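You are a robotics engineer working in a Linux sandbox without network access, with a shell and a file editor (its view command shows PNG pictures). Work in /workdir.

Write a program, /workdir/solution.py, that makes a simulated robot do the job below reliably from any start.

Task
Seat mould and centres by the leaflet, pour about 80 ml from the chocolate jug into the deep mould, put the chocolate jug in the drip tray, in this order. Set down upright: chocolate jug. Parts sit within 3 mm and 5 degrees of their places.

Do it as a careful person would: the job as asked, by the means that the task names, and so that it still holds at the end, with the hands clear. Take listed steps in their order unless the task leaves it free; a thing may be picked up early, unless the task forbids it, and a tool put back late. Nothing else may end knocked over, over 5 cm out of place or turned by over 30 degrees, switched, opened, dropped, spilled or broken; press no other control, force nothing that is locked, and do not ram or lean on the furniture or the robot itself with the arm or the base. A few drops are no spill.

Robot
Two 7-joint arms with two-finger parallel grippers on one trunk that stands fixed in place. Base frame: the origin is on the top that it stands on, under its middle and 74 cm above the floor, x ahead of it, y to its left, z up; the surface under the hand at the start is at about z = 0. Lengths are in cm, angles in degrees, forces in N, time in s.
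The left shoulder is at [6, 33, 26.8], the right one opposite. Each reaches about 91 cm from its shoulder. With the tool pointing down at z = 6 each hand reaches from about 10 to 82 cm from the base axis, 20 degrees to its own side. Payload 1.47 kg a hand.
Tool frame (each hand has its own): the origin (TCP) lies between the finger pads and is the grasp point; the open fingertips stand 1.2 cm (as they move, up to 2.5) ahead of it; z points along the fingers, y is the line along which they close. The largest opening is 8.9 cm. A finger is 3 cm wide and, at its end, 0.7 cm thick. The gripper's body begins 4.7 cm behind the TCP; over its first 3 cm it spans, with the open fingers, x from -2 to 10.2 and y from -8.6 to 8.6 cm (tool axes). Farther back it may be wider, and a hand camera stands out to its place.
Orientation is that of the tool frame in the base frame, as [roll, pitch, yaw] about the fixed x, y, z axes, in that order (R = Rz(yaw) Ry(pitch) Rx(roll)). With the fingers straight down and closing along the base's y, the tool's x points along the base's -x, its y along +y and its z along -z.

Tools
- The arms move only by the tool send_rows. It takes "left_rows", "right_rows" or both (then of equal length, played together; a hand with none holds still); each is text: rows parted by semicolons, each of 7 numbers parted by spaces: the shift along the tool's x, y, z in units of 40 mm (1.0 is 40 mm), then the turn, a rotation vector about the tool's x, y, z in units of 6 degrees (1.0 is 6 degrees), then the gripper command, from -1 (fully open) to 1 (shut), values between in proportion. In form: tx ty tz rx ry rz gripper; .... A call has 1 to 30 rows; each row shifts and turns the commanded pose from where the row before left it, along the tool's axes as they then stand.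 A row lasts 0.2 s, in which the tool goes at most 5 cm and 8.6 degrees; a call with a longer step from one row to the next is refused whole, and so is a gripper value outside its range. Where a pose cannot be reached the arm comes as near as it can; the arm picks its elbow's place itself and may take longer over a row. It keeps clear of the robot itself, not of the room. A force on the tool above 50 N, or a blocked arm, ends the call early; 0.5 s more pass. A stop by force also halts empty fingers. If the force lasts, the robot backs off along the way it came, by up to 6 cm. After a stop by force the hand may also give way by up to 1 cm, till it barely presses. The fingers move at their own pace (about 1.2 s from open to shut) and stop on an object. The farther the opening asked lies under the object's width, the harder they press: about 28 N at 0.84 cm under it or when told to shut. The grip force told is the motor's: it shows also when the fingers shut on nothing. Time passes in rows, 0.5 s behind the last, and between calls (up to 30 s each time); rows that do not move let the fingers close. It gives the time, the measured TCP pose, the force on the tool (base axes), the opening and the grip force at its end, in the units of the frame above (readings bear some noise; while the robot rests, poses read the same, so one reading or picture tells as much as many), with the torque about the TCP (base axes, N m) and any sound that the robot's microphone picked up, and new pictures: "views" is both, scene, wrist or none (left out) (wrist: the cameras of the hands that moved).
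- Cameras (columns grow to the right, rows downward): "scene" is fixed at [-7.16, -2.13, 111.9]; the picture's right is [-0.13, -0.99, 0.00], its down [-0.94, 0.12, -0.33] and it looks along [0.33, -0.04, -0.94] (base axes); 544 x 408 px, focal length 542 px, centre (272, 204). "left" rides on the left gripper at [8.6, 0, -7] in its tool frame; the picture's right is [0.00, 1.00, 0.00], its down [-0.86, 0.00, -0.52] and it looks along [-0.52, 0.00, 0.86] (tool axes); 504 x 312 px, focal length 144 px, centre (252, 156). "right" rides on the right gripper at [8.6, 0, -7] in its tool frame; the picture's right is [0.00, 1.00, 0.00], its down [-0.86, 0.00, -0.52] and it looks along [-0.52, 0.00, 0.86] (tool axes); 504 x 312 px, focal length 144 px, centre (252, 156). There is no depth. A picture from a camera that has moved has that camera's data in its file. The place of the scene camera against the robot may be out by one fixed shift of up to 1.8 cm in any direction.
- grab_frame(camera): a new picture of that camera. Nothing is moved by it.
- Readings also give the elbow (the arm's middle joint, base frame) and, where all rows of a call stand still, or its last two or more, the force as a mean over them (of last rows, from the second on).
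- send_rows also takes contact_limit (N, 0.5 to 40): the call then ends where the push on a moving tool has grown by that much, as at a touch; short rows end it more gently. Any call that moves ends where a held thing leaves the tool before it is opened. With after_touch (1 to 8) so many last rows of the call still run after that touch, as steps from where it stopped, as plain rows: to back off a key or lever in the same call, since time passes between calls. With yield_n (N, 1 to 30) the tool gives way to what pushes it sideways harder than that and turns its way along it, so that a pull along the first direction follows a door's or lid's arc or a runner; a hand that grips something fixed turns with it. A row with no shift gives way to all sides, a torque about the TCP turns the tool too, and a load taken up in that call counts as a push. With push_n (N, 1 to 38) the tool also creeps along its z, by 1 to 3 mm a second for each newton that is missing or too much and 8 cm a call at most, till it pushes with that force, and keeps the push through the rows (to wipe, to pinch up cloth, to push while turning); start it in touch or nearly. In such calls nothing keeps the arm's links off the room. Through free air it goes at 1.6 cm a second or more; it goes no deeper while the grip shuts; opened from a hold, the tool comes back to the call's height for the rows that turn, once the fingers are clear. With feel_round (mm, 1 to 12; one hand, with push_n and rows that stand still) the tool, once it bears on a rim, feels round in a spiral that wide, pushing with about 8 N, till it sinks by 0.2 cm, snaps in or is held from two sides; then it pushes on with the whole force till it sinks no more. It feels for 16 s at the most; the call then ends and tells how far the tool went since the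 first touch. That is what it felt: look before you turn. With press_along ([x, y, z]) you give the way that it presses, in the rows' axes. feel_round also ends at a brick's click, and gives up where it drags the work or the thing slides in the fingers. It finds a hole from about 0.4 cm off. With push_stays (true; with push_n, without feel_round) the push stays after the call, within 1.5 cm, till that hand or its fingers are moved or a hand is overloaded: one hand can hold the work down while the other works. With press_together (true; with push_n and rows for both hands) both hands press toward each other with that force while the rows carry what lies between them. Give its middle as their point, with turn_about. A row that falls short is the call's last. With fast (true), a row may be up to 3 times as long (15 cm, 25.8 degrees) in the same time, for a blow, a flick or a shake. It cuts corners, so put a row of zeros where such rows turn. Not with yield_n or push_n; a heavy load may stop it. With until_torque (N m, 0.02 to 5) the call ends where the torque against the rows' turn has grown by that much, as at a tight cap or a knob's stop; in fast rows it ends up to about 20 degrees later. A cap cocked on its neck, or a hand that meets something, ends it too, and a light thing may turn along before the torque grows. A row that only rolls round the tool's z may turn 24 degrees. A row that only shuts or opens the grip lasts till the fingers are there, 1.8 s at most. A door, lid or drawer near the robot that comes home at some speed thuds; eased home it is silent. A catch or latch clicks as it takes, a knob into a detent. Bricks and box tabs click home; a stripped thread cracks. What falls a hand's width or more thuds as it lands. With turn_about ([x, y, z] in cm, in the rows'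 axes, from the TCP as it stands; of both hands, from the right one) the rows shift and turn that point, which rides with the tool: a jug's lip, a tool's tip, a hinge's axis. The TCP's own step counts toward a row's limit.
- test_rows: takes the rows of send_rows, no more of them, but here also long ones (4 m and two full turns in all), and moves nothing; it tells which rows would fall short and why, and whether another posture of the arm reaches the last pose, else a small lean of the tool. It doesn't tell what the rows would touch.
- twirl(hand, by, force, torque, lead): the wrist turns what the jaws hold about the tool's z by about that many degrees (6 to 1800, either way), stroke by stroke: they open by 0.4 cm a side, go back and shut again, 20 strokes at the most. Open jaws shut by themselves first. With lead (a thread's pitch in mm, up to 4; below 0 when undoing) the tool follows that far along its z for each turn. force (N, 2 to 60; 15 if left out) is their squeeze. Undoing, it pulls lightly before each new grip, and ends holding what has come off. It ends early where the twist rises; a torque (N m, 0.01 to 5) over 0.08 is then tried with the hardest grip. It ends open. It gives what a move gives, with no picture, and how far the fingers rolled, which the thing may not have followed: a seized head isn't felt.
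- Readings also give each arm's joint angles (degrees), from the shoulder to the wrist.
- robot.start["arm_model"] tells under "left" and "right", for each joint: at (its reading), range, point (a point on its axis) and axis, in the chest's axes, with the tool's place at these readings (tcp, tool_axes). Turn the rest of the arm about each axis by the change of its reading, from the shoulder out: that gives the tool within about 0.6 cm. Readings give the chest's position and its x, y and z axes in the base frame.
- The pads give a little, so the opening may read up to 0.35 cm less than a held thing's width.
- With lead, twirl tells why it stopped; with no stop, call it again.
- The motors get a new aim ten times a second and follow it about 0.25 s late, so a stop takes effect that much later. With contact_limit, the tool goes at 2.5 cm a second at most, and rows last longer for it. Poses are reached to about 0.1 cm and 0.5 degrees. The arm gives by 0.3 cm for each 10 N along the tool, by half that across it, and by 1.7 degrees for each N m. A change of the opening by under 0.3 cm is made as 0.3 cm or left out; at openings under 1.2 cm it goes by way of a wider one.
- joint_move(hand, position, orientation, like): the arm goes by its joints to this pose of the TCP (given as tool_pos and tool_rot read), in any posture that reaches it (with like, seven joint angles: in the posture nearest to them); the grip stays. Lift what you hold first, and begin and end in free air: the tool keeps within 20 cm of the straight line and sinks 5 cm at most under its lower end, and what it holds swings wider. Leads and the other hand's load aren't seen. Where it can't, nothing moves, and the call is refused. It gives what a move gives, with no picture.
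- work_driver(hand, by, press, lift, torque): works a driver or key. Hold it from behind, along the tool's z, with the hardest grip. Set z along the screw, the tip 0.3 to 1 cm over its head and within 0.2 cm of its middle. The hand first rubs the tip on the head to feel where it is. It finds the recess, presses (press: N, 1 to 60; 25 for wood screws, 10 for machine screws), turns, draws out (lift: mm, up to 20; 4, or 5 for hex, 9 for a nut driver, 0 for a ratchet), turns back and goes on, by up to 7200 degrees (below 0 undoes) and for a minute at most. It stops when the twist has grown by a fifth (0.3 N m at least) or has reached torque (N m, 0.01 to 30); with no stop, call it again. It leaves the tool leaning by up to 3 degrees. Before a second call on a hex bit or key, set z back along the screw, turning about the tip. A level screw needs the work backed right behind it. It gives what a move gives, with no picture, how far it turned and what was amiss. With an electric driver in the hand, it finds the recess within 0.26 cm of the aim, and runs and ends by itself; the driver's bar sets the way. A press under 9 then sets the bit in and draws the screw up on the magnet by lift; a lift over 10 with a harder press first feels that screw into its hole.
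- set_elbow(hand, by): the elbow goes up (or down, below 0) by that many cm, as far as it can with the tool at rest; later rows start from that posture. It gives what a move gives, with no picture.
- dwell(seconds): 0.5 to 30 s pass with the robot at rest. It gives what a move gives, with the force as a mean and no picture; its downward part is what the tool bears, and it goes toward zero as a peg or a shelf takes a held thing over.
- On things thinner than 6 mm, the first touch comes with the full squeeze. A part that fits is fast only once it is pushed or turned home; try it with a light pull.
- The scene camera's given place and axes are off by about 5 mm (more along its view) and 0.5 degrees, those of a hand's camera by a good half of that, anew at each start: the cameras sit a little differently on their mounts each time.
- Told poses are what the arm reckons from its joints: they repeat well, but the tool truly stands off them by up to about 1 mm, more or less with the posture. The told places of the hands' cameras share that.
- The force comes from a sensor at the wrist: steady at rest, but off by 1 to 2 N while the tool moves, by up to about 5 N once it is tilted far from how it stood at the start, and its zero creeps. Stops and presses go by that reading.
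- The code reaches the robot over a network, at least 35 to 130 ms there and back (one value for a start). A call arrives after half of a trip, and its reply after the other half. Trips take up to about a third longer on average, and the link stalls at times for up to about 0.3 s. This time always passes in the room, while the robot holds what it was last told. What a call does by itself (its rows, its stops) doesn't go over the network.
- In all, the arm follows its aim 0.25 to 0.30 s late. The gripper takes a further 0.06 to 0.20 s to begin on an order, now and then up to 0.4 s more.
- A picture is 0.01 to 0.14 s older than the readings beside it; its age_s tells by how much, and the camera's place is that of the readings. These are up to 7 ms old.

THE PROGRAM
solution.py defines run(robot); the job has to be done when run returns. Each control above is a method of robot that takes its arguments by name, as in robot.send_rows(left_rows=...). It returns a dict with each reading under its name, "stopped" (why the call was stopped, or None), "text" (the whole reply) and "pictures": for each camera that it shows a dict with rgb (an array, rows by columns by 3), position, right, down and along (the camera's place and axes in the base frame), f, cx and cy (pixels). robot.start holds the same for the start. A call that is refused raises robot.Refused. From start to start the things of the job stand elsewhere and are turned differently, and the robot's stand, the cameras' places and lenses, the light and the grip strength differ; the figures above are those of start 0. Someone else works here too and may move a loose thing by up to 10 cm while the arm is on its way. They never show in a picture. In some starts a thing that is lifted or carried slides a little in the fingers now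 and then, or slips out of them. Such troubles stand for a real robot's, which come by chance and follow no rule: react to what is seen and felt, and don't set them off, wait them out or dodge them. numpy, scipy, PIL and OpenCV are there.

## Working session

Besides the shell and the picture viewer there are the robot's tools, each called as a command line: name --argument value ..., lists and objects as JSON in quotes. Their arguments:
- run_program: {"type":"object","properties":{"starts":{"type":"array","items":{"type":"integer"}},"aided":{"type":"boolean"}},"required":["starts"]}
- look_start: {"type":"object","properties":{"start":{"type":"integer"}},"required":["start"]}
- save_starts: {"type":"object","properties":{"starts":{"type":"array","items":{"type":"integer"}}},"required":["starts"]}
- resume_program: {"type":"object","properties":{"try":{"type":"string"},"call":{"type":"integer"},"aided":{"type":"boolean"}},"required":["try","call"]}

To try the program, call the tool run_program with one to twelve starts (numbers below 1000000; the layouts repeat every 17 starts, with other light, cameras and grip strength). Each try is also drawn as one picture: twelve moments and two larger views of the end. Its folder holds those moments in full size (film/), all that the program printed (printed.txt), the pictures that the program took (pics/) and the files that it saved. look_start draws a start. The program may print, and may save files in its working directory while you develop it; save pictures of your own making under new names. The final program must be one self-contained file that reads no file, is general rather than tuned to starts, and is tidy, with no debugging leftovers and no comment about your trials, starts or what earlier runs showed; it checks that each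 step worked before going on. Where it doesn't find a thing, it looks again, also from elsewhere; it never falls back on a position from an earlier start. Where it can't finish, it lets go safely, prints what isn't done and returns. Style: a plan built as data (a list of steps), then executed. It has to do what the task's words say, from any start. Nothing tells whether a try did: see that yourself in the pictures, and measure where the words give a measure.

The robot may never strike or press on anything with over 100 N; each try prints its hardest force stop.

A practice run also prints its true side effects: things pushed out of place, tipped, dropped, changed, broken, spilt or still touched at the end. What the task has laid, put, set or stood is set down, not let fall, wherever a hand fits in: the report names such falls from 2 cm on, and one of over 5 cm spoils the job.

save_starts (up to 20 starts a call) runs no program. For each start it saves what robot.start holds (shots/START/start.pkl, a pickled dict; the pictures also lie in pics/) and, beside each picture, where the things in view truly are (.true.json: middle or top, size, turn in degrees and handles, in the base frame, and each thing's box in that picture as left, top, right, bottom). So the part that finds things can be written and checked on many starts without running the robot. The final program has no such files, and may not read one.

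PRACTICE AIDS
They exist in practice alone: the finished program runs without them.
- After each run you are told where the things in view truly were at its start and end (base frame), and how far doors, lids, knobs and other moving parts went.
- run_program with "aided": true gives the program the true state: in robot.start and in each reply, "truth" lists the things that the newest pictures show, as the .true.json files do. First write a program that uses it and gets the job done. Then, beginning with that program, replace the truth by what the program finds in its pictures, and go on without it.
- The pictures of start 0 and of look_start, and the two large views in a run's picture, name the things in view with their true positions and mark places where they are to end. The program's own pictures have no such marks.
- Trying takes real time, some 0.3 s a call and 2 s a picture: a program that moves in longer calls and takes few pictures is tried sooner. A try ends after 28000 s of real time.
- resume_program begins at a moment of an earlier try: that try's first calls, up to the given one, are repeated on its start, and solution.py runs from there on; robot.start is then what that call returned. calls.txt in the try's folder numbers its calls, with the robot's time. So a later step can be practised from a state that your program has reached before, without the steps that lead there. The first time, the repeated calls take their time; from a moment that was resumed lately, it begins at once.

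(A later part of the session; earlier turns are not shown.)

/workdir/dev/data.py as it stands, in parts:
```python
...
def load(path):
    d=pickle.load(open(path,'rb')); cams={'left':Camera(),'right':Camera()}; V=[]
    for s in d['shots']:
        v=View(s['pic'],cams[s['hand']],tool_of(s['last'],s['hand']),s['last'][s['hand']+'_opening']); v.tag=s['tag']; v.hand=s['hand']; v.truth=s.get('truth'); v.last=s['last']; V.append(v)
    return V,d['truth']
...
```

run_program --starts '[204]' --aided true

```text
start 204: the program ran to its end; ended at 314 s after 190 calls; force stops 0; side effects: none; picture: runs/017_start204/film.png
truly, at the start (base frame, cm): steel carrier middle [20.7, -8.2, 0.7], turned 9.0 degrees; deep mould middle [46.6, -37.2, 3.0], turned -82.0 degrees; marshmallow centre middle [24.6, 34.8, 1.0], turned -32.0 degrees; biscuit centre middle [42.3, 38.3, 1.3], turned -122.0 degrees; marzipan centre middle [49.6, 38.6, 1.0], turned 179.0 degrees; biscuit centre middle [43.8, 28.7, 1.8], turned 21.0 degrees; marzipan centre middle [52.6, 26.8, 1.8], turned 75.0 degrees; marshmallow centre middle [35.1, 28.6, 1.0], turned -89.0 degrees; marshmallow centre middle [23.2, 10.4, 1.0], turned -125.0 degrees; marzipan centre middle [49.8, 22.5, 1.8], turned 76.0 degrees; biscuit centre middle [42.9, 23.7, 1.8], turned 46.0 degrees; marzipan centre middle [40.9, 2.8, 1.0], turned 42.0 degrees; biscuit centre middle [50.2, 9.4, 1.0], turned 78.0 degrees; marshmallow centre middle [18.5, 11.3, 1.0], turned -159.0 degrees; chocolate jug middle [26.2, -27.4, 4.3], turned -128.0 degrees; drip tray top [26.7, -43.1, 0.4], turned -73.0 degrees
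truly, at the end (base frame, cm): steel carrier middle [20.7, -8.2, 0.7], turned 9.0 degrees; deep mould middle [20.6, -8.1, 1.5], turned 9.0 degrees; marshmallow centre middle [24.6, 34.8, 1.0], turned -32.0 degrees; biscuit centre middle [42.3, 38.3, 1.3], turned -122.0 degrees; marzipan centre middle [49.6, 38.6, 1.0], turned 179.0 degrees; biscuit centre middle [43.8, 28.7, 1.8], turned 21.0 degrees; marzipan centre middle [52.6, 26.8, 1.8], turned 75.0 degrees; marshmallow centre middle [29.8, 20.7, 1.0], turned 170.0 degrees; marshmallow centre middle [14.4, -12.7, 1.9], turned -170.0 degrees; marzipan centre middle [49.8, 22.5, 1.8], turned 76.0 degrees; biscuit centre middle [42.9, 23.7, 1.8], turned 46.0 degrees; marzipan centre middle [40.9, 2.8, 1.0], turned 42.0 degrees; biscuit centre middle [50.2, 9.4, 1.0], turned 78.0 degrees; marshmallow centre middle [22.9, -7.6, 1.9], turned -175.0 degrees; chocolate jug middle [26.2, -27.4, 4.3], turned -128.0 degrees; drip tray top [26.7, -43.1, 0.4], turned -73.0 degrees
seat a marshmallow centre in row 2, place 3: the marshmallow is not in the right hand
seat a marshmallow centre in row 2, place 3: the marshmallow is not in the right hand
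seat a marshmallow centre in row 2, place 3: the marshmallow is not in the right hand
seat a marshmallow centre in row 2, place 3: the marshmallow is not in the right hand
seat a marshmallow centre in row 2, place 3: the marshmallow centre has slid in the fingers
seat a marshmallow centre in row 2, place 3: the right arm did not get through: stopped in row 2 (right hand): the held thing left the tool; the commanded pose is now the measured one
seat a marshmallow centre in row 2, place 3: the marshmallow is not in the right hand
seat a marshmallow centre in row 2, place 3: the marshmallow is not in the right hand
Not done: seat a marshmallow centre in row 2, place 3; seat a marshmallow centre in row 3, place 1; seat a biscuit centre in row 1, place 1; seat a biscuit centre in row 1, place 3; seat a biscuit centre in row 3, place 2; seat a biscuit centre in row 3, place 4; seat a marzipan centre in row 1, place 2; seat a marzipan centre in row 2, place 1; seat a marzipan centre in row 2, place 4; seat a marzipan centre in row 3, place 3; check that all centres are seated; pour 80 ml into the mould; stand the jug in the drip tray
real 303 cpu 22 pics 58
```

```bash
cd /workdir && cut -c1-200 runs/017_start204/log.txt | head -150
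```

```text
   0.0 STEP find the things on the table (call 0)
   0.0   #1 look 0 survey<carry_out<carry_out
   0.0   #2 look 1 survey<carry_out<carry_out
   3.6   #3 joint l [48.   33.03 36.99] h0 p10 o8.88 g0.1 F[0.6, -0.2, 0.1]   
   7.0   #4 joint r [ 48.03 -32.99  37.06] h-0 p10 o8.88 g0.2 F[-0.4, -0.2, 0.4]   
   7.9   #5 joint l [47.98 33.   36.99] h0 p10 o8.88 g0.1 F[0.4, -0.4, -0.1]   
   7.9   #6 look 2 overview<survey<carry_out
   9.3   #7 joint l [45.97 11.98 37.03] h-15 p-12 o8.88 g0.1 F[0.8, 0.1, 0.0]   
   9.3   #8 look 3 overview<survey<carry_out
  11.3   #9 joint l [61.98 13.98 36.97] h-10 p30 o8.88 g0.2 F[0.4, -0.4, -0.2]   
  11.3   #10 look 4 overview<survey<carry_out
  13.5   #11 joint l [47.98 32.99 37.  ] h-0 p10 o8.88 g0.1 F[0.5, 0.3, 0.3]   
  14.4   #12 joint r [ 48.03 -32.97  37.04] h0 p10 o8.88 g0.0 F[-0.4, 0.2, 0.3]   
  14.4   #13 look 5 overview<survey<carry_out
  15.8   #14 joint r [ 46.01 -11.98  36.98] h15 p-12 o8.88 g0.1 F[0.1, 0.7, -0.3]   
  15.8   #15 look 6 overview<survey<carry_out
  17.8   #16 joint r [ 61.97 -14.06  37.01] h10 p30 o8.88 g0.2 F[-0.9, -0.7, 0.7]   
  17.8   #17 look 7 overview<survey<carry_out
  17.8 STEP check the left camera (call 17)
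  22.6   #18 joint r [ 47.98 -33.04  37.06] h-0 p10 o8.88 g0.0 F[-0.1, -0.1, 0.2]   
  26.4   #19 joint l [27.36 -5.55 16.59] h-160 p10 o8.88 g0.1 F[0.8, 0.2, -0.1]   
  26.4   #20 look 8 observe<calibrate_camera<carry_out
  28.2   #21 joint l [20.62  2.27 10.28] h-90 p25 o8.88 g0.2 F[0.3, 0.0, -0.7]   
  28.2   #22 look 9 observe<calibrate_camera<carry_out
  32.7   #23 joint l [ 13.62 -10.47  16.63] h20 p10 o8.88 g0.1 F[0.5, 0.0, -0.4]   
  32.7   #24 look 10 observe<calibrate_camera<carry_out
  32.7 STEP check the right camera (call 24)
  36.3   #25 joint l [47.96 33.01 37.02] h-0 p10 o8.88 g0.2 F[0.6, 0.1, -0.3]   
  39.1   #26 joint r [14.44 -4.51 16.55] h-31 p10 o8.88 g0.0 F[-0.2, 0.1, 0.4]   
  39.1   #27 look 11 observe<calibrate_camera<carry_out
  44.6   #28 joint r [ 28.48 -14.9   10.25] h139 p25 o8.88 g0.1 F[1.0, 0.5, -0.1]   
  44.6   #29 look 12 observe<calibrate_camera<carry_out
  45.8   #30 joint r [ 26.98 -11.86  16.62] h149 p10 o8.88 g0.1 F[0.5, 0.4, 0.1]   
  45.8   #31 look 13 observe<calibrate_camera<carry_out
  45.8 STEP read the leaflet (call 31)
  45.8     fit board [11, 12, 13] s0.97/803 [45.36 26.03  0.  ] y88.8 t0.0 moved[-0.14  0.03  0.  ] 
  49.4   #32 joint r [ 44.36 -10.96  25.  ] h0 p55 o8.88 g0.0 F[-0.6, -1.7, 0.6]   
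  49.4   #33 look 14 observe<study_leaflet<carry_out
  52.5   #34 joint r [ 51.5  -18.56  24.25] h20 p55 o8.88 g0.2 F[-0.5, -2.3, 1.3]   
  52.5   #35 look 15 observe<study_leaflet<carry_out
  52.5 STEP seat the mould on the carrier (call 35)
  54.9   #36 joint r [ 39.21 -36.68  16.61] h-6 p10 o8.88 g0.1 F[0.1, 0.3, 0.5]   
  54.9   #37 look 16 observe<locate<seat_mould
  54.9     fit mould [16] s0.99/216 [ 46.61 -37.15   2.11] y97.5 t0.1 moved[-0.29  0.35  0.11] true [ 46.6 -37.2   3. ] y-82.0 t0 d[0.01 0.05]
  54.9     fit carrier [16] s1.00/48 [20.74 -8.09  0.  ] y9.3 t0.0 moved[-0.    0.02  0.  ] true [20.7 -8.2  0.7] y9.0 t0 d[0.04 0.11]
  54.9     mould_is_seated False
  56.9   #38 joint r [ 48.02 -32.95  37.06] h0 p10 o8.88 g0.2 F[-0.1, -0.1, 0.4]   
  58.8   #39 joint l [18.18 -1.27 18.16] h-70 p10 o8.88 g0.1 F[0.3, -0.3, -0.1]   
  58.8   #40 look 17 observe<locate<seat_mould
  58.8     fit carrier [17] s1.00/104 [20.73 -8.13  0.  ] y8.8 t0.0 moved[-0.01 -0.05  0.  ] true [20.7 -8.2  0.7] y9.0 t0 d[0.03 0.07]
  60.8   #41 send_ r [ 47.99 -32.99  37.02] h0 p10 o5.6 g0.0 F[0.0, -0.1, 0.7]   seat_mould
  63.4   #42 joint l [47.96 32.92 37.01] h0 p10 o8.88 g0.1 F[0.7, 0.0, 0.1]   
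  65.7   #43 joint r [ 46.31 -35.01   9.63] h-83 p-0 o5.6 g0.1 F[0.0, 0.5, 0.4]   
  65.7   #44 look 18 seat_mould<carry_out<carry_out
  65.7     fit mould [18] s0.92/192 [ 46.65 -37.22   2.11] y97.5 t0.1 moved[ 0.04 -0.07  0.  ] true [ 46.6 -37.2   3. ] y-82.0 t0 d[ 0.05 -0.02]
  70.5   #45 send_ r [ 46.42 -35.08   4.57] h-82 p0 o5.6 g0.4 F[-0.2, 0.4, 0.9] stopped in row 21 (right hand): the force on the tool changed by as much as was asked; the commanded pose now lies on th
  71.7   #46 send_ r [ 46.4  -35.08   4.79] h-82 p0 o5.6 g0.1 F[-0.3, 0.2, 0.1]   follow
  73.6   #47 send_ r [ 46.41 -35.08   4.82] h-82 p0 o3.72 g25.1 F[0.2, 0.2, 0.5]   seat_mould
  74.9   #48 send_ r [ 46.36 -35.     6.89] h-82 p-0 o3.72 g24.4 F[0.5, 0.5, -1.8]   follow
  74.9   #49 look 19 measure_hold<seat_mould<carry_out
  74.9     fit mould [19] s0.51/139 [ 46.59 -37.15   4.17] y97.8 t3.1 moved[-0.   -0.02 -0.02] true [ 46.7 -37.1   5. ] y-82.0 t0 d[-0.11 -0.05]
  81.7   #50 send_ r [ 29.33 -13.13   7.24] h-21 p-0 o3.72 g24.7 F[0.0, 0.5, -1.9]   follow
  84.9   #51 send_ r [18.54 -8.26  7.14] h9 p-0 o3.72 g24.4 F[0.1, 0.5, -1.5]   follow
  86.3   #52 send_ r [18.55 -8.26  4.94] h9 p-0 o3.72 g24.2 F[0.1, 0.5, -1.5]   follow
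  86.3   #53 look 20 measure_hold<seat_mould<carry_out
  86.3     fit mould [20] s0.53/139 [20.89 -8.01  2.39] y-171.3 t1.4 moved[ 0.2  -0.03  0.18] true [20.7 -7.9  3. ] y9.0 t0 d[ 0.19 -0.11]
  89.1   #54 send_ r [18.51 -8.26  3.39] h9 p-0 o3.72 g24.9 F[0.8, 0.8, -1.9] stopped in row 11 (right hand): the force on the tool changed by as much as was asked; the commanded pose now lies on the 
  90.2   #55 send_ r [18.4  -8.31  3.36] h9 p-1 o5.6 g0.1 F[-0.1, 0.4, 0.4]   let_go
  92.0   #56 send_ r [18.39 -8.32  7.38] h9 p-1 o5.6 g0.1 F[-0.1, 0.2, 0.3]   follow
  94.6   #57 joint r [ 47.97 -32.83  36.91] h0 p10 o5.6 g0.0 F[-0.2, 0.4, 0.2]   
  97.2   #58 joint l [18.47 -1.24 16.64] h-70 p10 o8.88 g0.0 F[0.3, -0.2, 0.0]   
  97.2   #59 look 21 observe<locate<seat_mould
  97.2     fit mould [21] s0.95/216 [20.63 -8.07  0.65] y-171.2 t0.4 moved[-0.23 -0.05 -0.2 ] true [20.6 -8.1  1.5] y9.0 t0 d[0.03 0.03]
  97.2     fit carrier [21] s1.00/95 [20.75 -8.13  0.  ] y8.9 t0.0 moved[ 0.02 -0.    0.  ] true [20.7 -8.2  0.7] y9.0 t0 d[0.05 0.07]
  97.2     mould_is_seated True
  97.2 STEP seat a marshmallow centre in row 1, place 4 (call 59)
 100.3   #60 joint l [48.01 32.88 37.01] h-0 p10 o8.88 g0.0 F[0.8, -0.6, 0.0]   
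 103.2   #61 joint r [20.67  3.63  9.66] h68 p10 o5.6 g0.1 F[0.1, 0.1, 0.7]   
 103.2   #62 look 22 observe<study<_studyw
 103.2     fit standing centre [22] s1.00/24 [23.17 10.51  1.  ] y0.0 t0.0 moved[-0.01  0.01  0.  ] true [23.2 10.4  1. ] y-125.0 t0 d[-0.03  0.11]
 103.2     studied marshmallow [23.17 10.51  1.  ] tilt 0 axis 0 true [23.2 10.4  1. ] y-125.0 t0 d[-0.03  0.11] 12
 106.3   #63 send_ l [48.06 33.02 37.01] h-0 p10 o3.35 g0.0 F[0.4, -0.3, -0.2]   pick_centre
 108.1   #64 joint r [ 48.07 -33.12  37.13] h0 p10 o5.6 g0.2 F[0.7, 0.3, 0.6]   
 109.8   #65 joint l [23.17 10.51  7.84] h-36 p0 o3.35 g0.1 F[0.4, 0.4, -0.2]   
 109.8   #66 look 23 pick_centre<deliver<seat_centre
 109.8     fit standing centre [23] s0.97/49 [23.17 10.5   1.  ] y0.0 t0.0 moved[ 0.01 -0.01  0.  ] true [23.2 10.4  1. ] y-125.0 t0 d[-0.03  0.1 ]
 113.9   #67 send_ l [23.16 10.5   3.88] h-36 p0 o3.35 g0.1 F[0.3, -0.4, -0.3]   feel
 115.1   #68 send_ l [23.15 10.51  3.87] h-36 p0 o1.96 g1.1 F[0.3, -0.4, -0.4]   pick_centre
 115.1   #69 look 24 see_centre_in_hand<pick_centre<deliver
 115.1     fit standing centre [24] s0.68/15 [23.24 10.58  1.  ] y-0.0 t0.0 moved[0.07 0.08 0.  ] true [23.2 10.5  1. ] y-125.0 t0 d[0.04 0.08]
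 116.9   #70 send_ l [23.16 10.53  8.05] h-36 p0 o1.96 g1.3 F[0.3, 0.1, -0.9]   follow
 120.3   #71 send_ l [ 14.24 -12.71   8.03] h-81 p-0 o1.96 g1.4 F[0.2, -0.2, 0.0]   follow
 120.3   #72 look 25 see_centre_in_hand<deliver<seat_centre
 120.3     fit standing centre [25] s0.62/16 [ 14.33 -12.7    5.16] y-45.0 t0.2 moved[-0.01  0.01  0.  ] true [ 14.3 -12.7   5.2] y-170.0 t0 d[ 0.03 -0.  ]
 120.3     fit mould [25] s0.97/150 [20.7  -8.06  0.55] y-171.0 t0.0 moved[0.08 0.01 0.  ] true [20.6 -8.1  1.5] y9.0 t0 d[0.1  0.04]
 124.2   #73 send_ l [ 14.39 -12.63   4.79] h-81 p-0 o1.96 g1.7 F[0.1, 0.4, -0.4]   feel
 125.3   #74 send_ l [ 14.38 -12.63   4.8 ] h-81 p0 o2.72 g0.1 F[0.1, 0.0, -0.2]   let_go
 127.1   #75 send_ l [ 14.36 -12.66   8.85] h-81 p-0 o2.72 g0.0 F[0.3, 0.0, -0.6]   follow
 127.1   #76 look 26 deliver<seat_centre<carry_out
 127.1     fit mould [26] s0.98/162 [20.68 -8.07  0.55] y-171.1 t0.0 moved[-0.02 -0.01  0.  ] true [20.6 -8.1  1.5] y9.0 t0 d[0.08 0.03]
 127.1     fit standing centre [26] s0.96/32 [ 14.42 -12.69   1.9 ] y0.0 t0.0 moved[-0.06 -0.06  0.  ] true [ 14.4 -12.7   1.9] y-170.0 t0 d[0.02 0.01]
 127.1     seat_miss 0.00 [-0. -0.  0.]
 127.1 STEP seat a marshmallow centre in row 2, place 2 (call 76)
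 129.2   #77 joint l [47.94 33.16 37.09] h0 p10 o2.72 g0.1 F[0.6, -0.1, -0.4]   
 131.2   #78 joint r [16.87  4.23  9.63] h74 p10 o5.6 g0.0 F[0.5, 0.6, 0.7]   
 131.2   #79 look 27 observe<study<_studyw
 131.2     fit standing centre [27] s1.00/24 [18.43 11.29  1.  ] y0.0 t0.0 moved[-0.02  0.01  0.  ] true [18.5 11.3  1. ] y-159.0 t0 d[-0.07 -0.01]
 131.2     studied marshmallow [18.43 11.29  1.  ] tilt 0 axis 0 true [18.5 11.3  1. ] y-159.0 t0 d[-0.07 -0.01] 12
 133.6   #80 send_ r [16.89  4.23  9.64] h74 p10 o3.41 g0.0 F[0.3, 0.2, 0.3]   pick_centre
 135.8   #81 joint r [18.4  11.31  7.88] h114 p0 o3.41 g0.0 F[0.0, 0.3, 0.7]   
 135.8   #82 look 28 pick_centre<deliver<seat_centre
 135.8     fit standing centre [28] s0.91/49 [18.45 11.27  1.  ] y0.0 t0.0 moved[ 0.02 -0.02  0.  ] true [18.5 11.3  1. ] y-159.0 t0 d[-0.05 -0.03]
 139.9   #83 send_ r [18.46 11.23  3.83] h114 p-0 o3.41 g0.1 F[0.2, 0.1, 0.4]   feel
 141.0   #84 send_ r [18.46 11.23  3.84] h114 p-0 o1.96 g1.1 F[0.1, 0.1, 0.8]   pick_centre
 141.0   #85 look 29 see_centre_in_hand<pick_centre<deliver
 141.0     fit standing centre [29] s0.71/15 [18.48 11.26  1.  ] y-0.0 t0.0 moved[ 0.03 -0.01  0.  ] true [18.5 11.3  1. ] y-159.0 t0 d[-0.02 -0.04]
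 142.9   #86 send_ r [18.44 11.3   8.09] h114 p-0 o1.96 g1.0 F[-0.2, 0.5, 0.3]   follow
 145.7   #87 send_ r [22.89 -7.82  7.97] h99 p0 o1.96 g1.2 F[0.3, 0.5, -0.1]   follow
 145.7   #88 look 30 see_centre_in_hand<deliver<seat_centre
 145.7     fit standing centre [30] s0.49/14 [22.9  -7.81  5.13] y-15.3 t0.4 moved[-0.01 -0.03  0.  ] true [22.9 -7.8  5.2] y-174.0 t0 d[ 0.   -0.01]
 145.7     fit mould [30] s0.93/173 [20.6  -8.05  0.55] y-171.1 t0.0 moved[-0.08  0.02  0.  ] true [20.6 -8.1  1.5] y9.0 t0 d[-0.    0.05]
 149.6   #89 send_ r [22.95 -7.64  4.7 ] h99 p0 o1.96 g2.0 F[0.0, 0.7, 1.2]   feel
 150.7   #90 send_ r [22.94 -7.67  4.69] h99 p0 o2.72 g0.2 F[-0.2, 0.7, 0.4]   let_go
 152.5   #91 send_ r [22.89 -7.67  8.68] h99 p0 o2.72 g0.0 F[0.0, 0.6, 0.2]   follow
 152.5   #92 look 31 deliver<seat_centre<carry_out
 152.5     fit mould [31] s0.91/177 [20.57 -8.07  0.55] y-171.0 t0.0 moved[-0.03 -0.02  0.  ] true [20.6 -8.1  1.5] y9.0 t0 d[-0.03  0.03]
 152.5     fit standing centre [31] s0.87/32 [22.9  -7.58  1.9 ] y0.0 t0.0 moved[-0.06  0.05  0.  ] true [22.9 -7.6  1.9] y-175.0 t0 d[0.   0.02]
 152.5     seat_miss 0.15 [-0.08 -0.12  0.  ]
 152.5 STEP seat a marshmallow centre in row 2, place 3 (call 92)
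 154.6   #93 joint r [32.37 21.88  9.57] h64 p10 o2.72 g0.0 F[-0.1, 0.1, 0.0]   
 154.6   #94 look 32 observe<study<_studyw
 154.6     fit standing centre [32] s0.59/24 [35.13 28.68  1.  ] y0.0 t0.0 moved[-0.    0.04  0.  ] true [35.1 28.6  1. ] y-89.0 t90 d[0.03 0.08]
 157.2   #95 joint r [26.1  25.57  5.61] h19 p30 o2.72 g0.2 F[-0.7, -1.2, 0.4]   
 157.2   #96 look 33 observe<study<_studyw
 158.5   #97 joint r [26.08 25.53 15.02] h19 p30 o2.72 g0.0 F[-0.8, -0.7, 0.9]   
 162.0   #98 joint r [34.95 19.19 15.  ] h89 p30 o2.72 g0.0 F[0.2, -0.3, 0.2]   
 163.0   #99 joint r [34.99 19.19  5.67] h89 p30 o2.72 g0.1 F[0.3, -0.4, 0.0]   
 163.0   #100 look 34 observe<study<_studyw
 163.0     studied marshmallow [35.12 28.67  1.  ] tilt 90 axis 1 true [35.1 28.6  1. ] y-89.0 t90 d[0.02 0.07] 12
 165.5   #101 send_ r [34.94 19.21  5.68] h89 p30 o3.45 g0.1 F[0.5, -0.2, 0.7]   pick_centre
 167.5   #102 joint r [34.53 28.66  7.04] h-179 p-0 o3.45 g0.0 F[0.1, 0.2, 0.0]   
 167.5   #103 look 35 pick_centre<restage<seat_centre
 167.5     fit centre [35] s0.82/52 [35.22 28.64  1.  ] y1.4 t90.0 moved[ 0.09 -0.03  0.  ] true [35.1 28.6  1. ] y-89.0 t90 d[0.12 0.04]
 171.7   #104 send_ r [34.53 28.52  2.95] h-179 p0 o3.45 g0.1 F[0.2, 0.6, 0.5]   feel
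 172.9   #105 send_ r [34.52 28.52  2.96] h-179 p0 o1.89 g3.2 F[-0.1, 0.6, 0.7]   pick_centre
 172.9   #106 look 36 see_centre_in_hand<pick_centre<restage
 172.9     fit centre [36] s0.49/15 [35.36 28.69  1.  ] y1.4 t90.0 moved[0.15 0.05 0.  ] true [35.1 28.5  1. ] y-88.0 t91 d[0.26 0.19]
 174.7   #107 send_ r [34.56 28.53  7.18] h-179 p-0 o1.89 g2.6 F[-0.2, 0.3, 0.4]   follow
 176.9   #108 send_ r [34.58 28.58 15.02] h-179 p-0 o1.89 g3.0 F[-0.1, 0.3, 0.5]   follow
 181.4   #109 send_ r [30.21 19.41 15.05] h96 p66 o1.89 g2.4 F[1.2, -1.1, 0.1]   follow
```

```bash
cd /workdir && cut -c1-170 runs/017_start204/log.txt | sed -n 151,290p
```

```text
 183.0   #110 send_ r [30.11 19.44  7.08] h96 p66 o1.89 g3.1 F[0.9, -1.4, 0.4]   follow
 187.3   #111 send_ r [30.22 19.45  2.65] h96 p66 o1.89 g3.1 F[0.9, -1.3, 0.3]   feel
 188.5   #112 send_ r [30.22 19.45  2.65] h96 p66 o3.45 g0.2 F[1.0, -1.3, 0.4]   let_go
 190.3   #113 send_ r [30.17 19.43  6.66] h96 p66 o3.45 g0.1 F[0.9, -1.1, 0.3]   follow
 192.5   #114 joint r [30.19 19.38 37.06] h96 p66 o3.45 g0.1 F[1.0, -1.0, 0.3]   
 195.2   #115 joint r [27.26 14.2  36.99] h66 p10 o3.45 g0.1 F[0.0, 0.0, 0.6]   
 196.8   #116 joint r [27.18 14.22  9.66] h66 p10 o3.45 g0.0 F[-0.1, 0.1, 0.1]   
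 196.8   #117 look 37 observe<study<_studyw
 196.8     fit standing centre [37] s0.98/24 [30.06 20.52  1.  ] y0.0 t0.0 moved[-0.    0.03  0.  ] true [30.1 20.4  1. ] y165.0 t0 d[-0.04  0.12]
 196.8     studied marshmallow [30.06 20.52  1.  ] tilt 0 axis 0 true [30.1 20.4  1. ] y165.0 t0 d[-0.04  0.12] 12
 196.8     seat_miss 31.26 [-16.15 -26.75  -0.9 ]
 199.2   #118 joint r [30.07 20.5   7.82] h99 p-0 o3.45 g0.1 F[0.3, -0.1, 0.5]   
 199.2   #119 look 38 pick_centre<deliver<seat_centre
 199.2     fit standing centre [38] s0.86/49 [30.06 20.48  1.  ] y0.0 t0.0 moved[-0.01 -0.03  0.  ] true [30.1 20.4  1. ] y165.0 t0 d[-0.04  0.08]
 203.2   #120 send_ r [30.07 20.49  3.88] h99 p-0 o3.45 g0.1 F[0.0, 0.4, 0.2]   feel
 205.1   #121 send_ r [30.05 20.46  3.87] h99 p0 o2.16 g0.6 F[0.0, 0.6, 0.1] stopped in row 1 (right hand): the held thing left the tool; the commanded pose is now the me
 205.1   #122 look 39 see_centre_in_hand<pick_centre<deliver
 205.1     fit standing centre [39] s0.79/19 [29.93 20.47  1.  ] y-0.0 t0.0 moved[-0.13 -0.02  0.  ] true [30.  20.4  1. ] y166.0 t0 d[-0.07  0.07]
 206.9   #123 send_ r [30.   20.41  8.06] h99 p0 o1.92 g0.0 F[0.0, 0.2, 0.0]   follow
 206.9 SETBACK the marshmallow is not in the right hand
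 208.1   #124 send_ r [30.   20.41  8.06] h99 p0 o3.41 g0.0 F[0.0, 0.2, -0.1]   let_go
 209.5   #125 joint r [26.82 13.77  9.66] h66 p10 o3.41 g0.0 F[-0.2, 0.1, 0.6]   
 209.5   #126 look 40 observe<study<_studyw
 209.5     fit standing centre [40] s1.00/24 [30.01 20.46  1.  ] y0.0 t0.0 moved[-0.02  0.02  0.  ] true [30.  20.4  1. ] y166.0 t0 d[0.01 0.06]
 209.5     studied marshmallow [30.01 20.46  1.  ] tilt 0 axis 0 true [30.  20.4  1. ] y166.0 t0 d[0.01 0.06] 12
 212.0   #127 joint r [30.04 20.48  7.83] h114 p-0 o3.41 g0.2 F[0.4, 0.5, 0.4]   
 212.0   #128 look 41 pick_centre<deliver<seat_centre
 212.0     fit standing centre [41] s0.95/49 [30.01 20.46  1.  ] y0.0 t0.0 moved[-0.  0.  0.] true [30.  20.4  1. ] y166.0 t0 d[0.01 0.06]
 216.2   #129 send_ r [29.9  20.47  3.88] h114 p0 o3.41 g0.1 F[-0.1, 0.2, 0.4]   feel
 217.4   #130 send_ r [29.94 20.45  3.88] h114 p0 o1.92 g0.1 F[0.2, 0.5, 0.0]   pick_centre
 217.4 SETBACK the marshmallow is not in the right hand
 218.6   #131 send_ r [29.94 20.45  3.88] h114 p0 o3.41 g0.1 F[-0.1, 0.3, -0.1]   let_go
 219.9   #132 send_ r [29.92 20.43  5.92] h114 p0 o3.41 g0.0 F[0.1, 0.2, 0.4]   follow
 221.7   #133 joint r [27.   13.8   9.58] h66 p10 o3.41 g0.1 F[-0.2, 0.1, 0.5]   
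 221.7   #134 look 42 observe<study<_studyw
 221.7     fit standing centre [42] s1.00/24 [29.9  20.43  1.  ] y0.0 t0.0 moved[-0.01  0.02  0.  ] true [29.9 20.4  1. ] y166.0 t0 d[-0.    0.03]
 221.7     studied marshmallow [29.9  20.43  1.  ] tilt 0 axis 0 true [29.9 20.4  1. ] y166.0 t0 d[-0.    0.03] 12
 223.7   #135 joint r [29.89 20.39  7.87] h69 p0 o3.41 g0.1 F[-0.5, -0.3, -0.1]   
 223.7   #136 look 43 pick_centre<deliver<seat_centre
 223.7     fit standing centre [43] s0.98/49 [29.88 20.44  1.  ] y0.0 t0.0 moved[-0.01  0.01  0.  ] true [29.9 20.4  1. ] y166.0 t0 d[-0.02  0.04]
 227.8   #137 send_ r [29.91 20.47  3.82] h69 p0 o3.41 g0.0 F[-0.1, 0.3, 0.4]   feel
 228.7   #138 send_ r [29.91 20.48  3.83] h69 p0 o1.92 g0.1 F[0.0, 0.3, 0.3]   pick_centre
 228.7 SETBACK the marshmallow is not in the right hand
 229.9   #139 send_ r [29.91 20.47  3.82] h69 p0 o3.45 g0.1 F[-0.1, 0.5, 0.3]   let_go
 231.2   #140 send_ r [29.91 20.45  5.85] h69 p0 o3.45 g0.0 F[-0.3, 0.6, -0.1]   follow
 233.4   #141 joint r [26.88 13.86  9.64] h66 p10 o3.45 g0.0 F[0.2, 0.1, 0.9]   
 233.4   #142 look 44 observe<study<_studyw
 233.4     fit standing centre [44] s1.00/24 [29.87 20.44  1.  ] y0.0 t0.0 moved[-0.02  0.02  0.  ] true [29.9 20.4  1. ] y167.0 t0 d[-0.03  0.04]
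 233.4     studied marshmallow [29.87 20.44  1.  ] tilt 0 axis 0 true [29.9 20.4  1. ] y167.0 t0 d[-0.03  0.04] 12
 237.2   #143 joint r [29.87 20.43  7.83] h144 p-0 o3.45 g0.0 F[0.0, 0.5, 0.0]   
 237.2   #144 look 45 pick_centre<deliver<seat_centre
 237.2     fit standing centre [45] s0.98/49 [29.89 20.39  1.  ] y0.0 t0.0 moved[ 0.02 -0.05  0.  ] true [29.9 20.4  1. ] y167.0 t0 d[-0.01 -0.01]
 241.3   #145 send_ r [29.91 20.4   3.89] h144 p0 o3.45 g0.0 F[-0.2, 0.6, 0.4]   feel
 242.4   #146 send_ r [29.91 20.39  3.89] h144 p0 o1.96 g0.5 F[0.1, 0.6, 0.2]   pick_centre
 242.4   #147 look 46 see_centre_in_hand<pick_centre<deliver
 242.4     fit standing centre [46] s0.78/15 [29.94 20.39  1.  ] y0.0 t0.0 moved[ 0.05 -0.01  0.  ] true [29.9 20.4  1. ] y167.0 t0 d[ 0.04 -0.01]
 244.3   #148 send_ r [29.93 20.4   8.12] h144 p0 o1.96 g0.1 F[0.0, 0.2, 0.0]   follow
 244.3 SETBACK the marshmallow is not in the right hand
 245.4   #149 send_ r [29.92 20.4   8.1 ] h144 p0 o3.35 g0.0 F[-0.2, 0.1, 0.0]   let_go
 247.7   #150 joint r [26.92 13.75  9.6 ] h66 p10 o3.35 g0.1 F[-0.2, 0.5, 0.0]   
 247.7   #151 look 47 observe<study<_studyw
 247.7     fit standing centre [47] s1.00/24 [29.87 20.49  1.  ] y0.0 t0.0 moved[-0.02  0.03  0.  ] true [29.9 20.5  1. ] y172.0 t0 d[-0.03 -0.01]
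 247.7     studied marshmallow [29.87 20.49  1.  ] tilt 0 axis 0 true [29.9 20.5  1. ] y172.0 t0 d[-0.03 -0.01] 12
 250.1   #152 joint r [29.94 20.53  7.85] h39 p0 o3.35 g0.1 F[-0.3, -0.3, 0.4]   
 250.1   #153 look 48 pick_centre<deliver<seat_centre
 250.1     fit standing centre [48] s0.92/49 [29.77 20.49  1.  ] y0.0 t0.0 moved[-0.1  0.   0. ] true [29.9 20.5  1. ] y172.0 t0 d[-0.13 -0.01]
 254.2   #154 send_ r [29.7  20.48  3.86] h39 p-0 o3.35 g0.1 F[-0.3, 0.4, 0.4]   feel
 255.3   #155 send_ r [29.7  20.49  3.88] h39 p-0 o1.92 g1.3 F[-0.4, 0.4, 0.9]   pick_centre
 255.3   #156 look 49 see_centre_in_hand<pick_centre<deliver
 255.3     fit standing centre [49] s0.52/16 [29.72 20.58  1.  ] y-0.0 t0.0 moved[-0.05  0.09  0.  ] true [29.8 20.6  1. ] y171.0 t1 d[-0.08 -0.02]
 257.2   #157 send_ r [29.69 20.42  8.14] h39 p-0 o1.92 g1.3 F[-0.2, 0.2, 0.1]   follow
 261.2   #158 send_ r [18.46 -8.51  8.04] h99 p0 o1.92 g1.5 F[-0.1, 0.6, 0.1]   follow
 261.2   #159 look 50 see_centre_in_hand<deliver<seat_centre
 261.2     fit standing centre [50] s0.40/15 [18.39 -8.46  5.16] y60.6 t0.3 moved[ 0.02 -0.01  0.  ] true [18.4 -8.4  5.2] y-129.0 t1 d[-0.01 -0.06]
 261.2 SETBACK the marshmallow centre has slid in the fingers
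 265.3   #160 send_ r [29.65 20.5   8.12] h39 p0 o1.92 g1.5 F[-0.4, 0.5, 0.3]   follow
 269.5   #161 send_ r [29.72 20.52  3.91] h38 p0 o1.92 g1.2 F[0.1, 0.3, 0.2]   feel
 270.6   #162 send_ r [29.72 20.52  3.9 ] h38 p0 o3.41 g0.1 F[0.0, 0.4, 0.1]   let_go
 272.0   #163 send_ r [29.72 20.48  5.93] h38 p0 o3.41 g0.0 F[0.2, 0.5, 0.4]   follow
 273.5   #164 joint r [26.8  13.95  9.69] h66 p10 o3.41 g0.2 F[0.0, 0.0, 0.6]   
 273.5   #165 look 51 observe<study<_studyw
 273.5     fit standing centre [51] s1.00/24 [29.81 20.61  1.  ] y0.0 t0.0 moved[-0.03  0.02  0.  ] true [29.8 20.6  1. ] y170.0 t0 d[0.01 0.01]
 273.5     studied marshmallow [29.81 20.61  1.  ] tilt 0 axis 0 true [29.8 20.6  1. ] y170.0 t0 d[0.01 0.01] 12
 276.2   #166 joint r [29.77 20.61  7.83] h9 p0 o3.41 g0.1 F[-0.2, 0.4, 0.7]   
 276.2   #167 look 52 pick_centre<deliver<seat_centre
 276.2     fit standing centre [52] s0.95/49 [29.78 20.63  1.  ] y0.0 t0.0 moved[-0.03  0.02  0.  ] true [29.8 20.6  1. ] y170.0 t0 d[-0.02  0.03]
 280.3   #168 send_ r [29.82 20.62  3.83] h9 p-0 o3.41 g0.1 F[-0.2, 0.5, 0.4]   feel
 281.4   #169 send_ r [29.81 20.64  3.94] h9 p-0 o1.68 g17.0 F[-0.1, 0.5, 0.7]   pick_centre
 281.4   #170 look 53 see_centre_in_hand<pick_centre<deliver
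 281.4     fit standing centre [53] s0.45/12 [29.76 20.59  1.  ] y0.0 t0.0 moved[-0.02 -0.04  0.  ] true [29.8 20.6  1. ] y170.0 t1 d[-0.04 -0.01]
 282.2   #171 send_ r [29.8  20.64  5.26] h9 p-0 o1.96 g0.1 F[-0.5, 0.4, 0.3] stopped in row 2 (right hand): the held thing left the tool; the commanded pose is now the m
 282.2 SETBACK the right arm did not get through: stopped in row 2 (right hand): the held thing left the tool; the commanded pose is now the measured one
 283.4   #172 send_ r [29.78 20.61  5.21] h9 p-0 o3.35 g0.0 F[-0.1, 0.2, 0.0]   let_go
 284.5   #173 send_ r [29.78 20.6   6.23] h9 p-0 o3.35 g0.0 F[0.0, 0.3, 0.4]   follow
 286.4   #174 joint r [26.83 13.9   9.65] h66 p10 o3.35 g0.1 F[0.3, 0.1, 0.6]   
 286.4   #175 look 54 observe<study<_studyw
 286.4     fit standing centre [54] s0.81/24 [29.78 20.66  1.  ] y0.0 t0.0 moved[-0.02 -0.03  0.  ] true [29.8 20.7  1. ] y170.0 t0 d[-0.02 -0.04]
 286.4     studied marshmallow [29.78 20.66  1.  ] tilt 0 axis 0 true [29.8 20.7  1. ] y170.0 t0 d[-0.02 -0.04] 12
 289.6   #176 joint r [29.76 20.65  7.85] h-6 p0 o3.35 g0.1 F[-0.1, 0.4, 0.4]   
 289.6   #177 look 55 pick_centre<deliver<seat_centre
 289.6     fit standing centre [55] s0.71/49 [29.67 20.73  1.  ] y0.0 t0.0 moved[-0.11  0.07  0.  ] true [29.8 20.7  1. ] y170.0 t0 d[-0.13  0.03]
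 293.6   #178 send_ r [29.66 20.75  3.89] h-6 p0 o3.35 g0.0 F[-0.7, 0.1, 0.4]   feel
 294.8   #179 send_ r [29.66 20.75  3.89] h-6 p0 o1.96 g0.0 F[-0.3, 0.3, 0.2]   pick_centre
 294.8 SETBACK the marshmallow is not in the right hand
 295.9   #180 send_ r [29.66 20.75  3.89] h-6 p0 o3.35 g0.0 F[-0.3, 0.4, 0.2]   let_go
 297.3   #181 send_ r [29.65 20.72  5.93] h-6 p-0 o3.35 g0.1 F[-0.1, -0.1, -0.1]   follow
 299.4   #182 joint r [26.78 14.05  9.65] h66 p10 o3.35 g0.3 F[-0.1, 0.5, 0.2]   
 299.4   #183 look 56 observe<study<_studyw
 299.4     fit standing centre [56] s0.79/24 [29.82 20.65  1.  ] y0.0 t0.0 moved[-0.01 -0.03  0.  ] true [29.8 20.7  1. ] y170.0 t0 d[ 0.02 -0.05]
 299.4     studied marshmallow [29.82 20.65  1.  ] tilt 0 axis 0 true [29.8 20.7  1. ] y170.0 t0 d[ 0.02 -0.05] 12
 303.4   #184 joint r [29.85 20.64  7.92] h174 p0 o3.35 g0.1 F[0.1, 0.3, 0.0]   
 303.4   #185 look 57 pick_centre<deliver<seat_centre
 303.4     fit standing centre [57] s0.97/49 [29.9  20.68  1.  ] y0.0 t0.0 moved[0.07 0.03 0.  ] true [29.8 20.7  1. ] y170.0 t0 d[ 0.1  -0.02]
 307.6   #186 send_ r [29.89 20.69  3.81] h174 p0 o3.35 g0.1 F[-0.4, 0.3, 0.3]   feel
 308.8   #187 send_ r [29.88 20.68  3.8 ] h174 p-0 o1.96 g0.0 F[-0.3, 0.3, 0.3]   pick_centre
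 308.8 SETBACK the marshmallow is not in the right hand
 309.7   #188 send_ r [29.89 20.68  3.8 ] h174 p-0 o3.35 g0.1 F[0.0, 0.2, 0.3]   let_go
 311.1   #189 send_ r [29.88 20.68  5.81] h174 p-0 o3.35 g0.1 F[0.2, 0.4, -0.3]   follow
 311.1 STEP take the hands clear (call 189)
 313.8   #190 joint r [ 47.95 -33.03  36.99] h-0 p10 o3.35 g0.1 F[-0.6, -0.1, 0.6]   
```

```bash
cd /workdir && cat > /tmp/a.py <<'E'
import pickle,cv2,numpy as np
S=pickle.load(open('runs/017_start204/S.pkl','rb'))
for t in S[39]['truth']:
    if 'centre' in t['name']: print(t)
ims=[]
for i in (24,25,29,30,36,39,46,49,50,53,38,55):
    im=S[i]['rgb'][:,:,::-1]
    c=im[110:230,192:312]
    c=cv2.resize(c,None,fx=3,fy=3,interpolation=cv2.INTER_CUBIC); cv2.putText(c,str(i),(5,20),0,0.7,(0,255,255),2); ims.append(c)
cv2.imwrite('/tmp/m.png',np.vstack([np.hstack(ims[i:i+4]) for i in (0,4,8)]))
E
./py /tmp/a.py; cat runs/017_start204/calls.txt | sed -n 118,124p | cut -c1-300
```

```text
{'name': 'marshmallow centre', 'centre': [24.6, 34.8, 1.0], 'size': [2.1, 2.0, 2.0], 'yaw': -32.0, 'tilt': 0, 'foot_top_z': [0.0, 2.0]}
{'name': 'biscuit centre', 'centre': [42.3, 38.3, 1.3], 'size': [2.1, 2.0, 2.0], 'yaw': -122.0, 'tilt': 21, 'foot_top_z': [-0.2, 2.7]}
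{'name': 'marzipan centre', 'centre': [49.6, 38.6, 1.0], 'size': [2.1, 2.0, 2.0], 'yaw': 179.0, 'tilt': 90, 'foot_top_z': [-0.3, 2.4]}
{'name': 'biscuit centre', 'centre': [43.8, 28.7, 1.8], 'size': [2.1, 2.0, 2.0], 'yaw': 21.0, 'tilt': 0, 'foot_top_z': [0.8, 2.8]}
{'name': 'marzipan centre', 'centre': [52.6, 26.8, 1.8], 'size': [2.1, 2.0, 2.0], 'yaw': 75.0, 'tilt': 0, 'foot_top_z': [0.8, 2.8]}
{'name': 'marshmallow centre', 'centre': [30.0, 20.4, 1.0], 'size': [2.1, 2.0, 2.0], 'yaw': 166.0, 'tilt': 0, 'foot_top_z': [0.0, 2.0]}
{'name': 'marshmallow centre', 'centre': [14.4, -12.7, 1.9], 'size': [2.1, 2.0, 2.0], 'yaw': -170.0, 'tilt': 0, 'foot_top_z': [0.9, 2.9]}
{'name': 'marzipan centre', 'centre': [49.8, 22.5, 1.8], 'size': [2.1, 2.0, 2.0], 'yaw': 76.0, 'tilt': 0, 'foot_top_z': [0.8, 2.8]}
{'name': 'biscuit centre', 'centre': [42.9, 23.7, 1.8], 'size': [2.1, 2.0, 2.0], 'yaw': 46.0, 'tilt': 0, 'foot_top_z': [0.8, 2.8]}
{'name': 'marzipan centre', 'centre': [40.9, 2.8, 1.0], 'size': [2.1, 2.0, 2.0], 'yaw': 42.0, 'tilt': 0, 'foot_top_z': [0.0, 2.0]}
{'name': 'biscuit centre', 'centre': [50.2, 9.4, 1.0], 'size': [2.1, 2.0, 2.0], 'yaw': 78.0, 'tilt': 0, 'foot_top_z': [0.0, 2.0]}
{'name': 'marshmallow centre', 'centre': [22.9, -7.6, 1.9], 'size': [2.1, 2.0, 2.0], 'yaw': -175.0, 'tilt': 0, 'foot_top_z': [0.9, 2.9]}
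118 199.2 s joint_move
119 199.2 s grab_frame
120 203.2 s send_rows
121 205.1 s send_rows
122 205.1 s grab_frame
123 206.9 s send_rows
124 208.1 s send_rows
```

View /tmp/m.png

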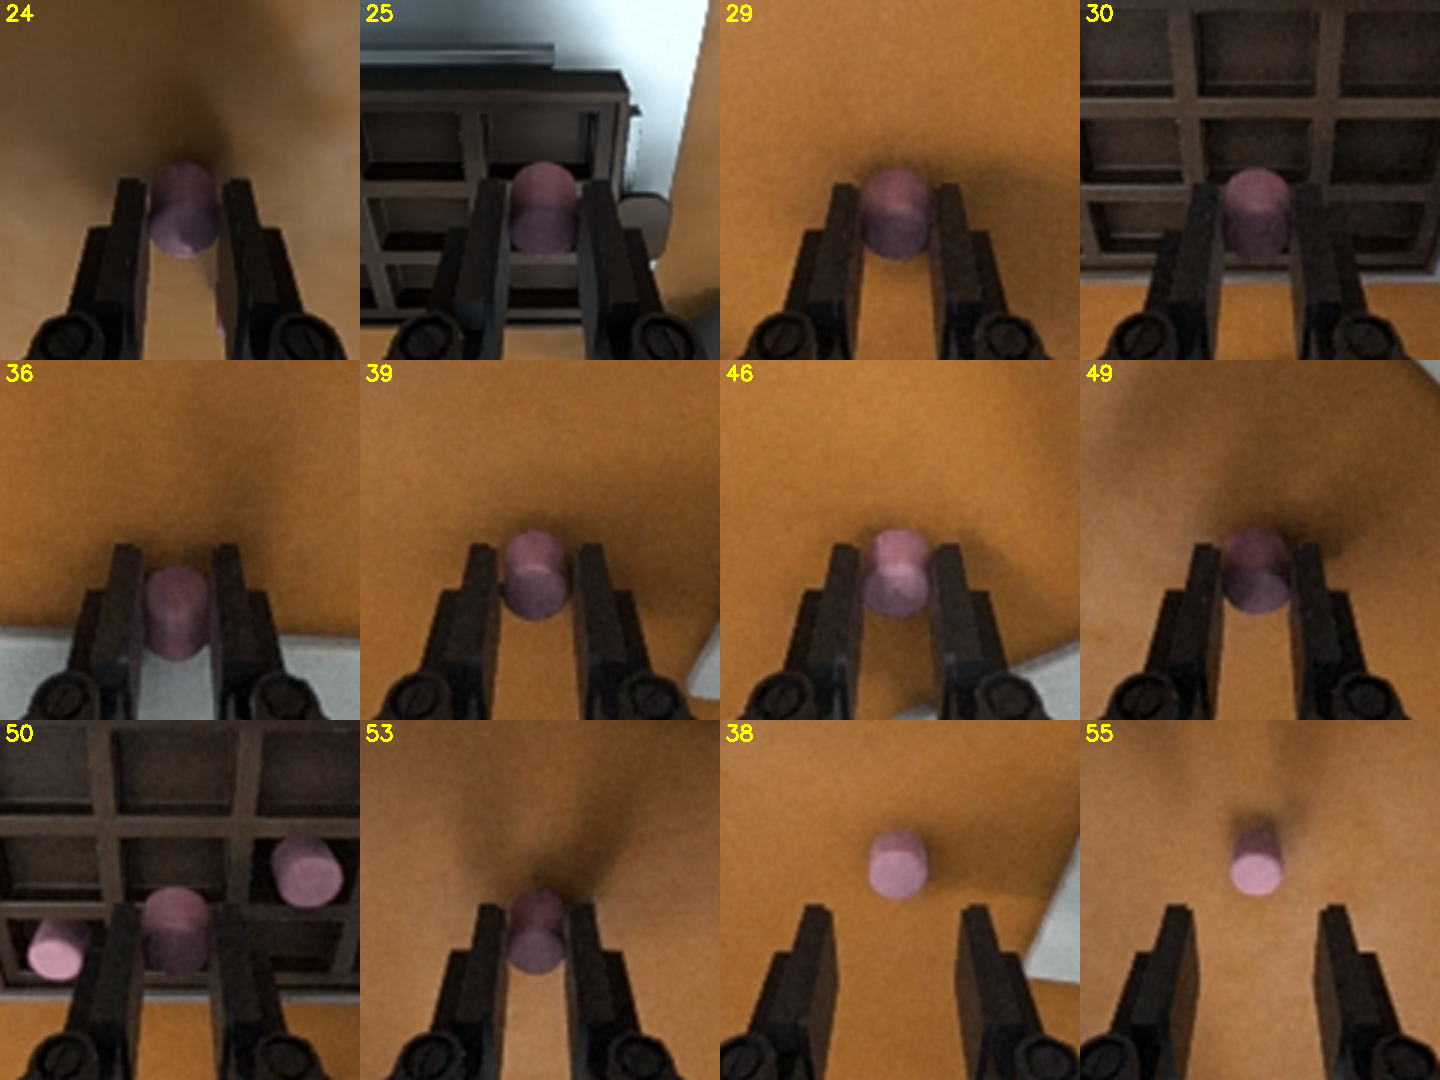

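```bash
cd /workdir && cp solution.py /tmp/keep_solution.py && cat > solution.py <<'E'
def run(robot):
    H='right'
    def g(o,n=1,dz=0):
        r=robot.send_rows(**{H+'_rows':'; '.join([f'0 0 {dz/4} 0 0 0 {1-2*o/8.89:.5f}']*n)}); return r
    def s(r): return f"{r[H+'_opening']:.2f}/{r[H+'_grasp_force']:.1f}"+('!' if r['stopped'] else '')
    for o in (1.9,1.9,1.85,1.85,1.85,1.8,1.8,1.8,1.75,1.75,1.75,1.9,1.9,1.7,1.7,1.7,1.9,1.6,1.6,1.9,1.9):
        r=g(o); t=[s(r)]
        for k in range(2): t.append(s(robot.dwell(seconds=0.7)))
        t.append(s(g(o,3)))
        r=g(2.7); t.append(s(r))
        print(o,*t)
E
```

```text
(no output)
```

resume_program --try "017_start204" --call 83

```text
start 204: the program ran to its end; ended at 262 s after 105 calls; force stops 0; side effects: none; picture: runs/018_start204/film.png
truly, at the start (base frame, cm): steel carrier middle [20.7, -8.2, 0.7], turned 9.0 degrees; deep mould middle [46.6, -37.2, 3.0], turned -82.0 degrees; marshmallow centre middle [24.6, 34.8, 1.0], turned -32.0 degrees; biscuit centre middle [42.3, 38.3, 1.3], turned -122.0 degrees; marzipan centre middle [49.6, 38.6, 1.0], turned 179.0 degrees; biscuit centre middle [43.8, 28.7, 1.8], turned 21.0 degrees; marzipan centre middle [52.6, 26.8, 1.8], turned 75.0 degrees; marshmallow centre middle [35.1, 28.6, 1.0], turned -89.0 degrees; marshmallow centre middle [23.2, 10.4, 1.0], turned -125.0 degrees; marzipan centre middle [49.8, 22.5, 1.8], turned 76.0 degrees; biscuit centre middle [42.9, 23.7, 1.8], turned 46.0 degrees; marzipan centre middle [40.9, 2.8, 1.0], turned 42.0 degrees; biscuit centre middle [50.2, 9.4, 1.0], turned 78.0 degrees; marshmallow centre middle [18.5, 11.3, 1.0], turned -159.0 degrees; chocolate jug middle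 [26.2, -27.4, 4.3], turned -128.0 degrees; drip tray top [26.7, -43.1, 0.4], turned -73.0 degrees
truly, at the end (base frame, cm): steel carrier middle [20.7, -8.2, 0.7], turned 9.0 degrees; deep mould middle [20.6, -8.1, 1.5], turned 9.0 degrees; marshmallow centre middle [24.6, 34.8, 1.0], turned -32.0 degrees; biscuit centre middle [42.3, 38.3, 1.3], turned -122.0 degrees; marzipan centre middle [49.6, 38.6, 1.0], turned 179.0 degrees; biscuit centre middle [43.8, 28.7, 1.8], turned 21.0 degrees; marzipan centre middle [52.6, 26.8, 1.8], turned 75.0 degrees; marshmallow centre middle [35.1, 28.6, 1.0], turned -89.0 degrees; marshmallow centre middle [14.4, -12.7, 1.9], turned -170.0 degrees; marzipan centre middle [49.8, 22.5, 1.8], turned 76.0 degrees; biscuit centre middle [42.9, 23.7, 1.8], turned 46.0 degrees; marzipan centre middle [40.9, 2.8, 1.0], turned 42.0 degrees; biscuit centre middle [50.2, 9.4, 1.0], turned 78.0 degrees; marshmallow centre middle [18.5, 11.2, 1.0], turned -161.0 degrees; chocolate jug middle [26.2, -27.4, 4.3], turned -128.0 degrees; drip tray top [26.7, -43.1, 0.4], turned -73.0 degrees
1.9 1.96/1.4 1.96/1.6 1.96/1.5 1.96/1.3 2.72/0.1
1.9 1.89/0.0! 1.92/0.0 1.92/0.6 1.92/0.3 2.72/0.1
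1.85 1.85/1.0 1.89/0.7 1.89/0.9 1.85/1.0 2.76/0.0
1.85 1.89/0.1 1.89/0.5 1.89/1.1 1.89/0.4 2.68/0.1
1.85 1.89/0.3 1.89/0.6 1.89/0.5 1.89/0.5 2.68/0.0
1.8 1.85/0.9 1.85/0.8 1.85/1.0 1.85/1.1 2.72/0.0
1.8 1.89/0.7! 1.85/0.5 1.85/0.8 1.85/1.3 2.72/0.1
1.8 1.92/1.0! 1.85/0.9 1.85/1.0 1.85/0.6 2.72/0.0
1.75 1.79/1.5 1.79/1.5 1.79/1.6 1.79/1.5 2.68/0.0
1.75 1.72/3.2 1.72/2.9 1.72/2.4 1.72/2.3 2.68/0.1
1.75 1.68/8.6 1.79/0.1 1.79/0.4 1.79/1.0! 2.68/0.1
1.9 1.89/0.0 1.89/0.1 1.89/0.1 1.89/0.1 2.68/0.1
1.9 1.89/0.1 1.89/0.0 1.89/0.0 1.89/0.1 2.68/0.1
1.7 1.76/1.4 1.76/1.1 1.76/1.4 1.76/0.9 2.72/0.0
1.7 1.64/10.6 1.76/1.0 1.76/1.1 1.72/0.9! 2.72/0.1
1.7 1.76/0.9 1.76/0.6 1.76/0.5 1.76/0.8 2.76/0.0
1.9 1.85/0.0 1.85/0.0 1.85/0.1 1.85/0.0 2.76/0.0
1.6 1.64/2.3 1.64/2.4 1.64/1.9 1.64/2.2 2.72/0.1
1.6 1.64/3.3 1.64/2.9 1.64/3.1 1.64/2.9 2.68/0.0
1.9 1.89/0.2 1.89/0.1 1.89/0.1 1.89/0.0 2.68/0.1
1.9 1.89/0.0 1.89/0.0 1.89/0.1 1.89/0.0 2.68/0.1
```

```bash
cd /workdir && cat > solution.py <<'E'
import numpy as np
def run(robot):
    H='right'
    print([k for k in robot.start if k not in ('text',)][:40])
    def rows(os,dz=0):
        return robot.send_rows(**{H+'_rows':'; '.join(f'0 0 {dz/4} 0 0 0 {1-2*o/8.89:.5f}' for o in os)})
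    def s(r): return f"{r[H+'_opening']:.2f}/{r[H+'_grasp_force']:.1f}"+('!' if r['stopped'] else '')
    # gradual closing on the fresh marshmallow
    t=[]
    for k in range(6):
        rows([2.7]); r=rows([2.3]); t.append(s(r)); r=rows([1.9]); t.append(s(r)); t.append(s(robot.dwell(seconds=0.7))+' |')
    print('two steps',*t)
    rows([3.4]); rows([3.4]*5,-1.0)
    t=[];sg=1
    for a in np.arange(3.4,8.9,0.2):
        rows([a]); t0=robot.dwell(seconds=0.5)['t']; sg=-sg; r=rows([1.9],0.3*sg); t.append(f"{a:.1f}>{s(r)}@{r['t']-t0:.2f}")
    print('free',*t)
E
```

```text
(no output)
```

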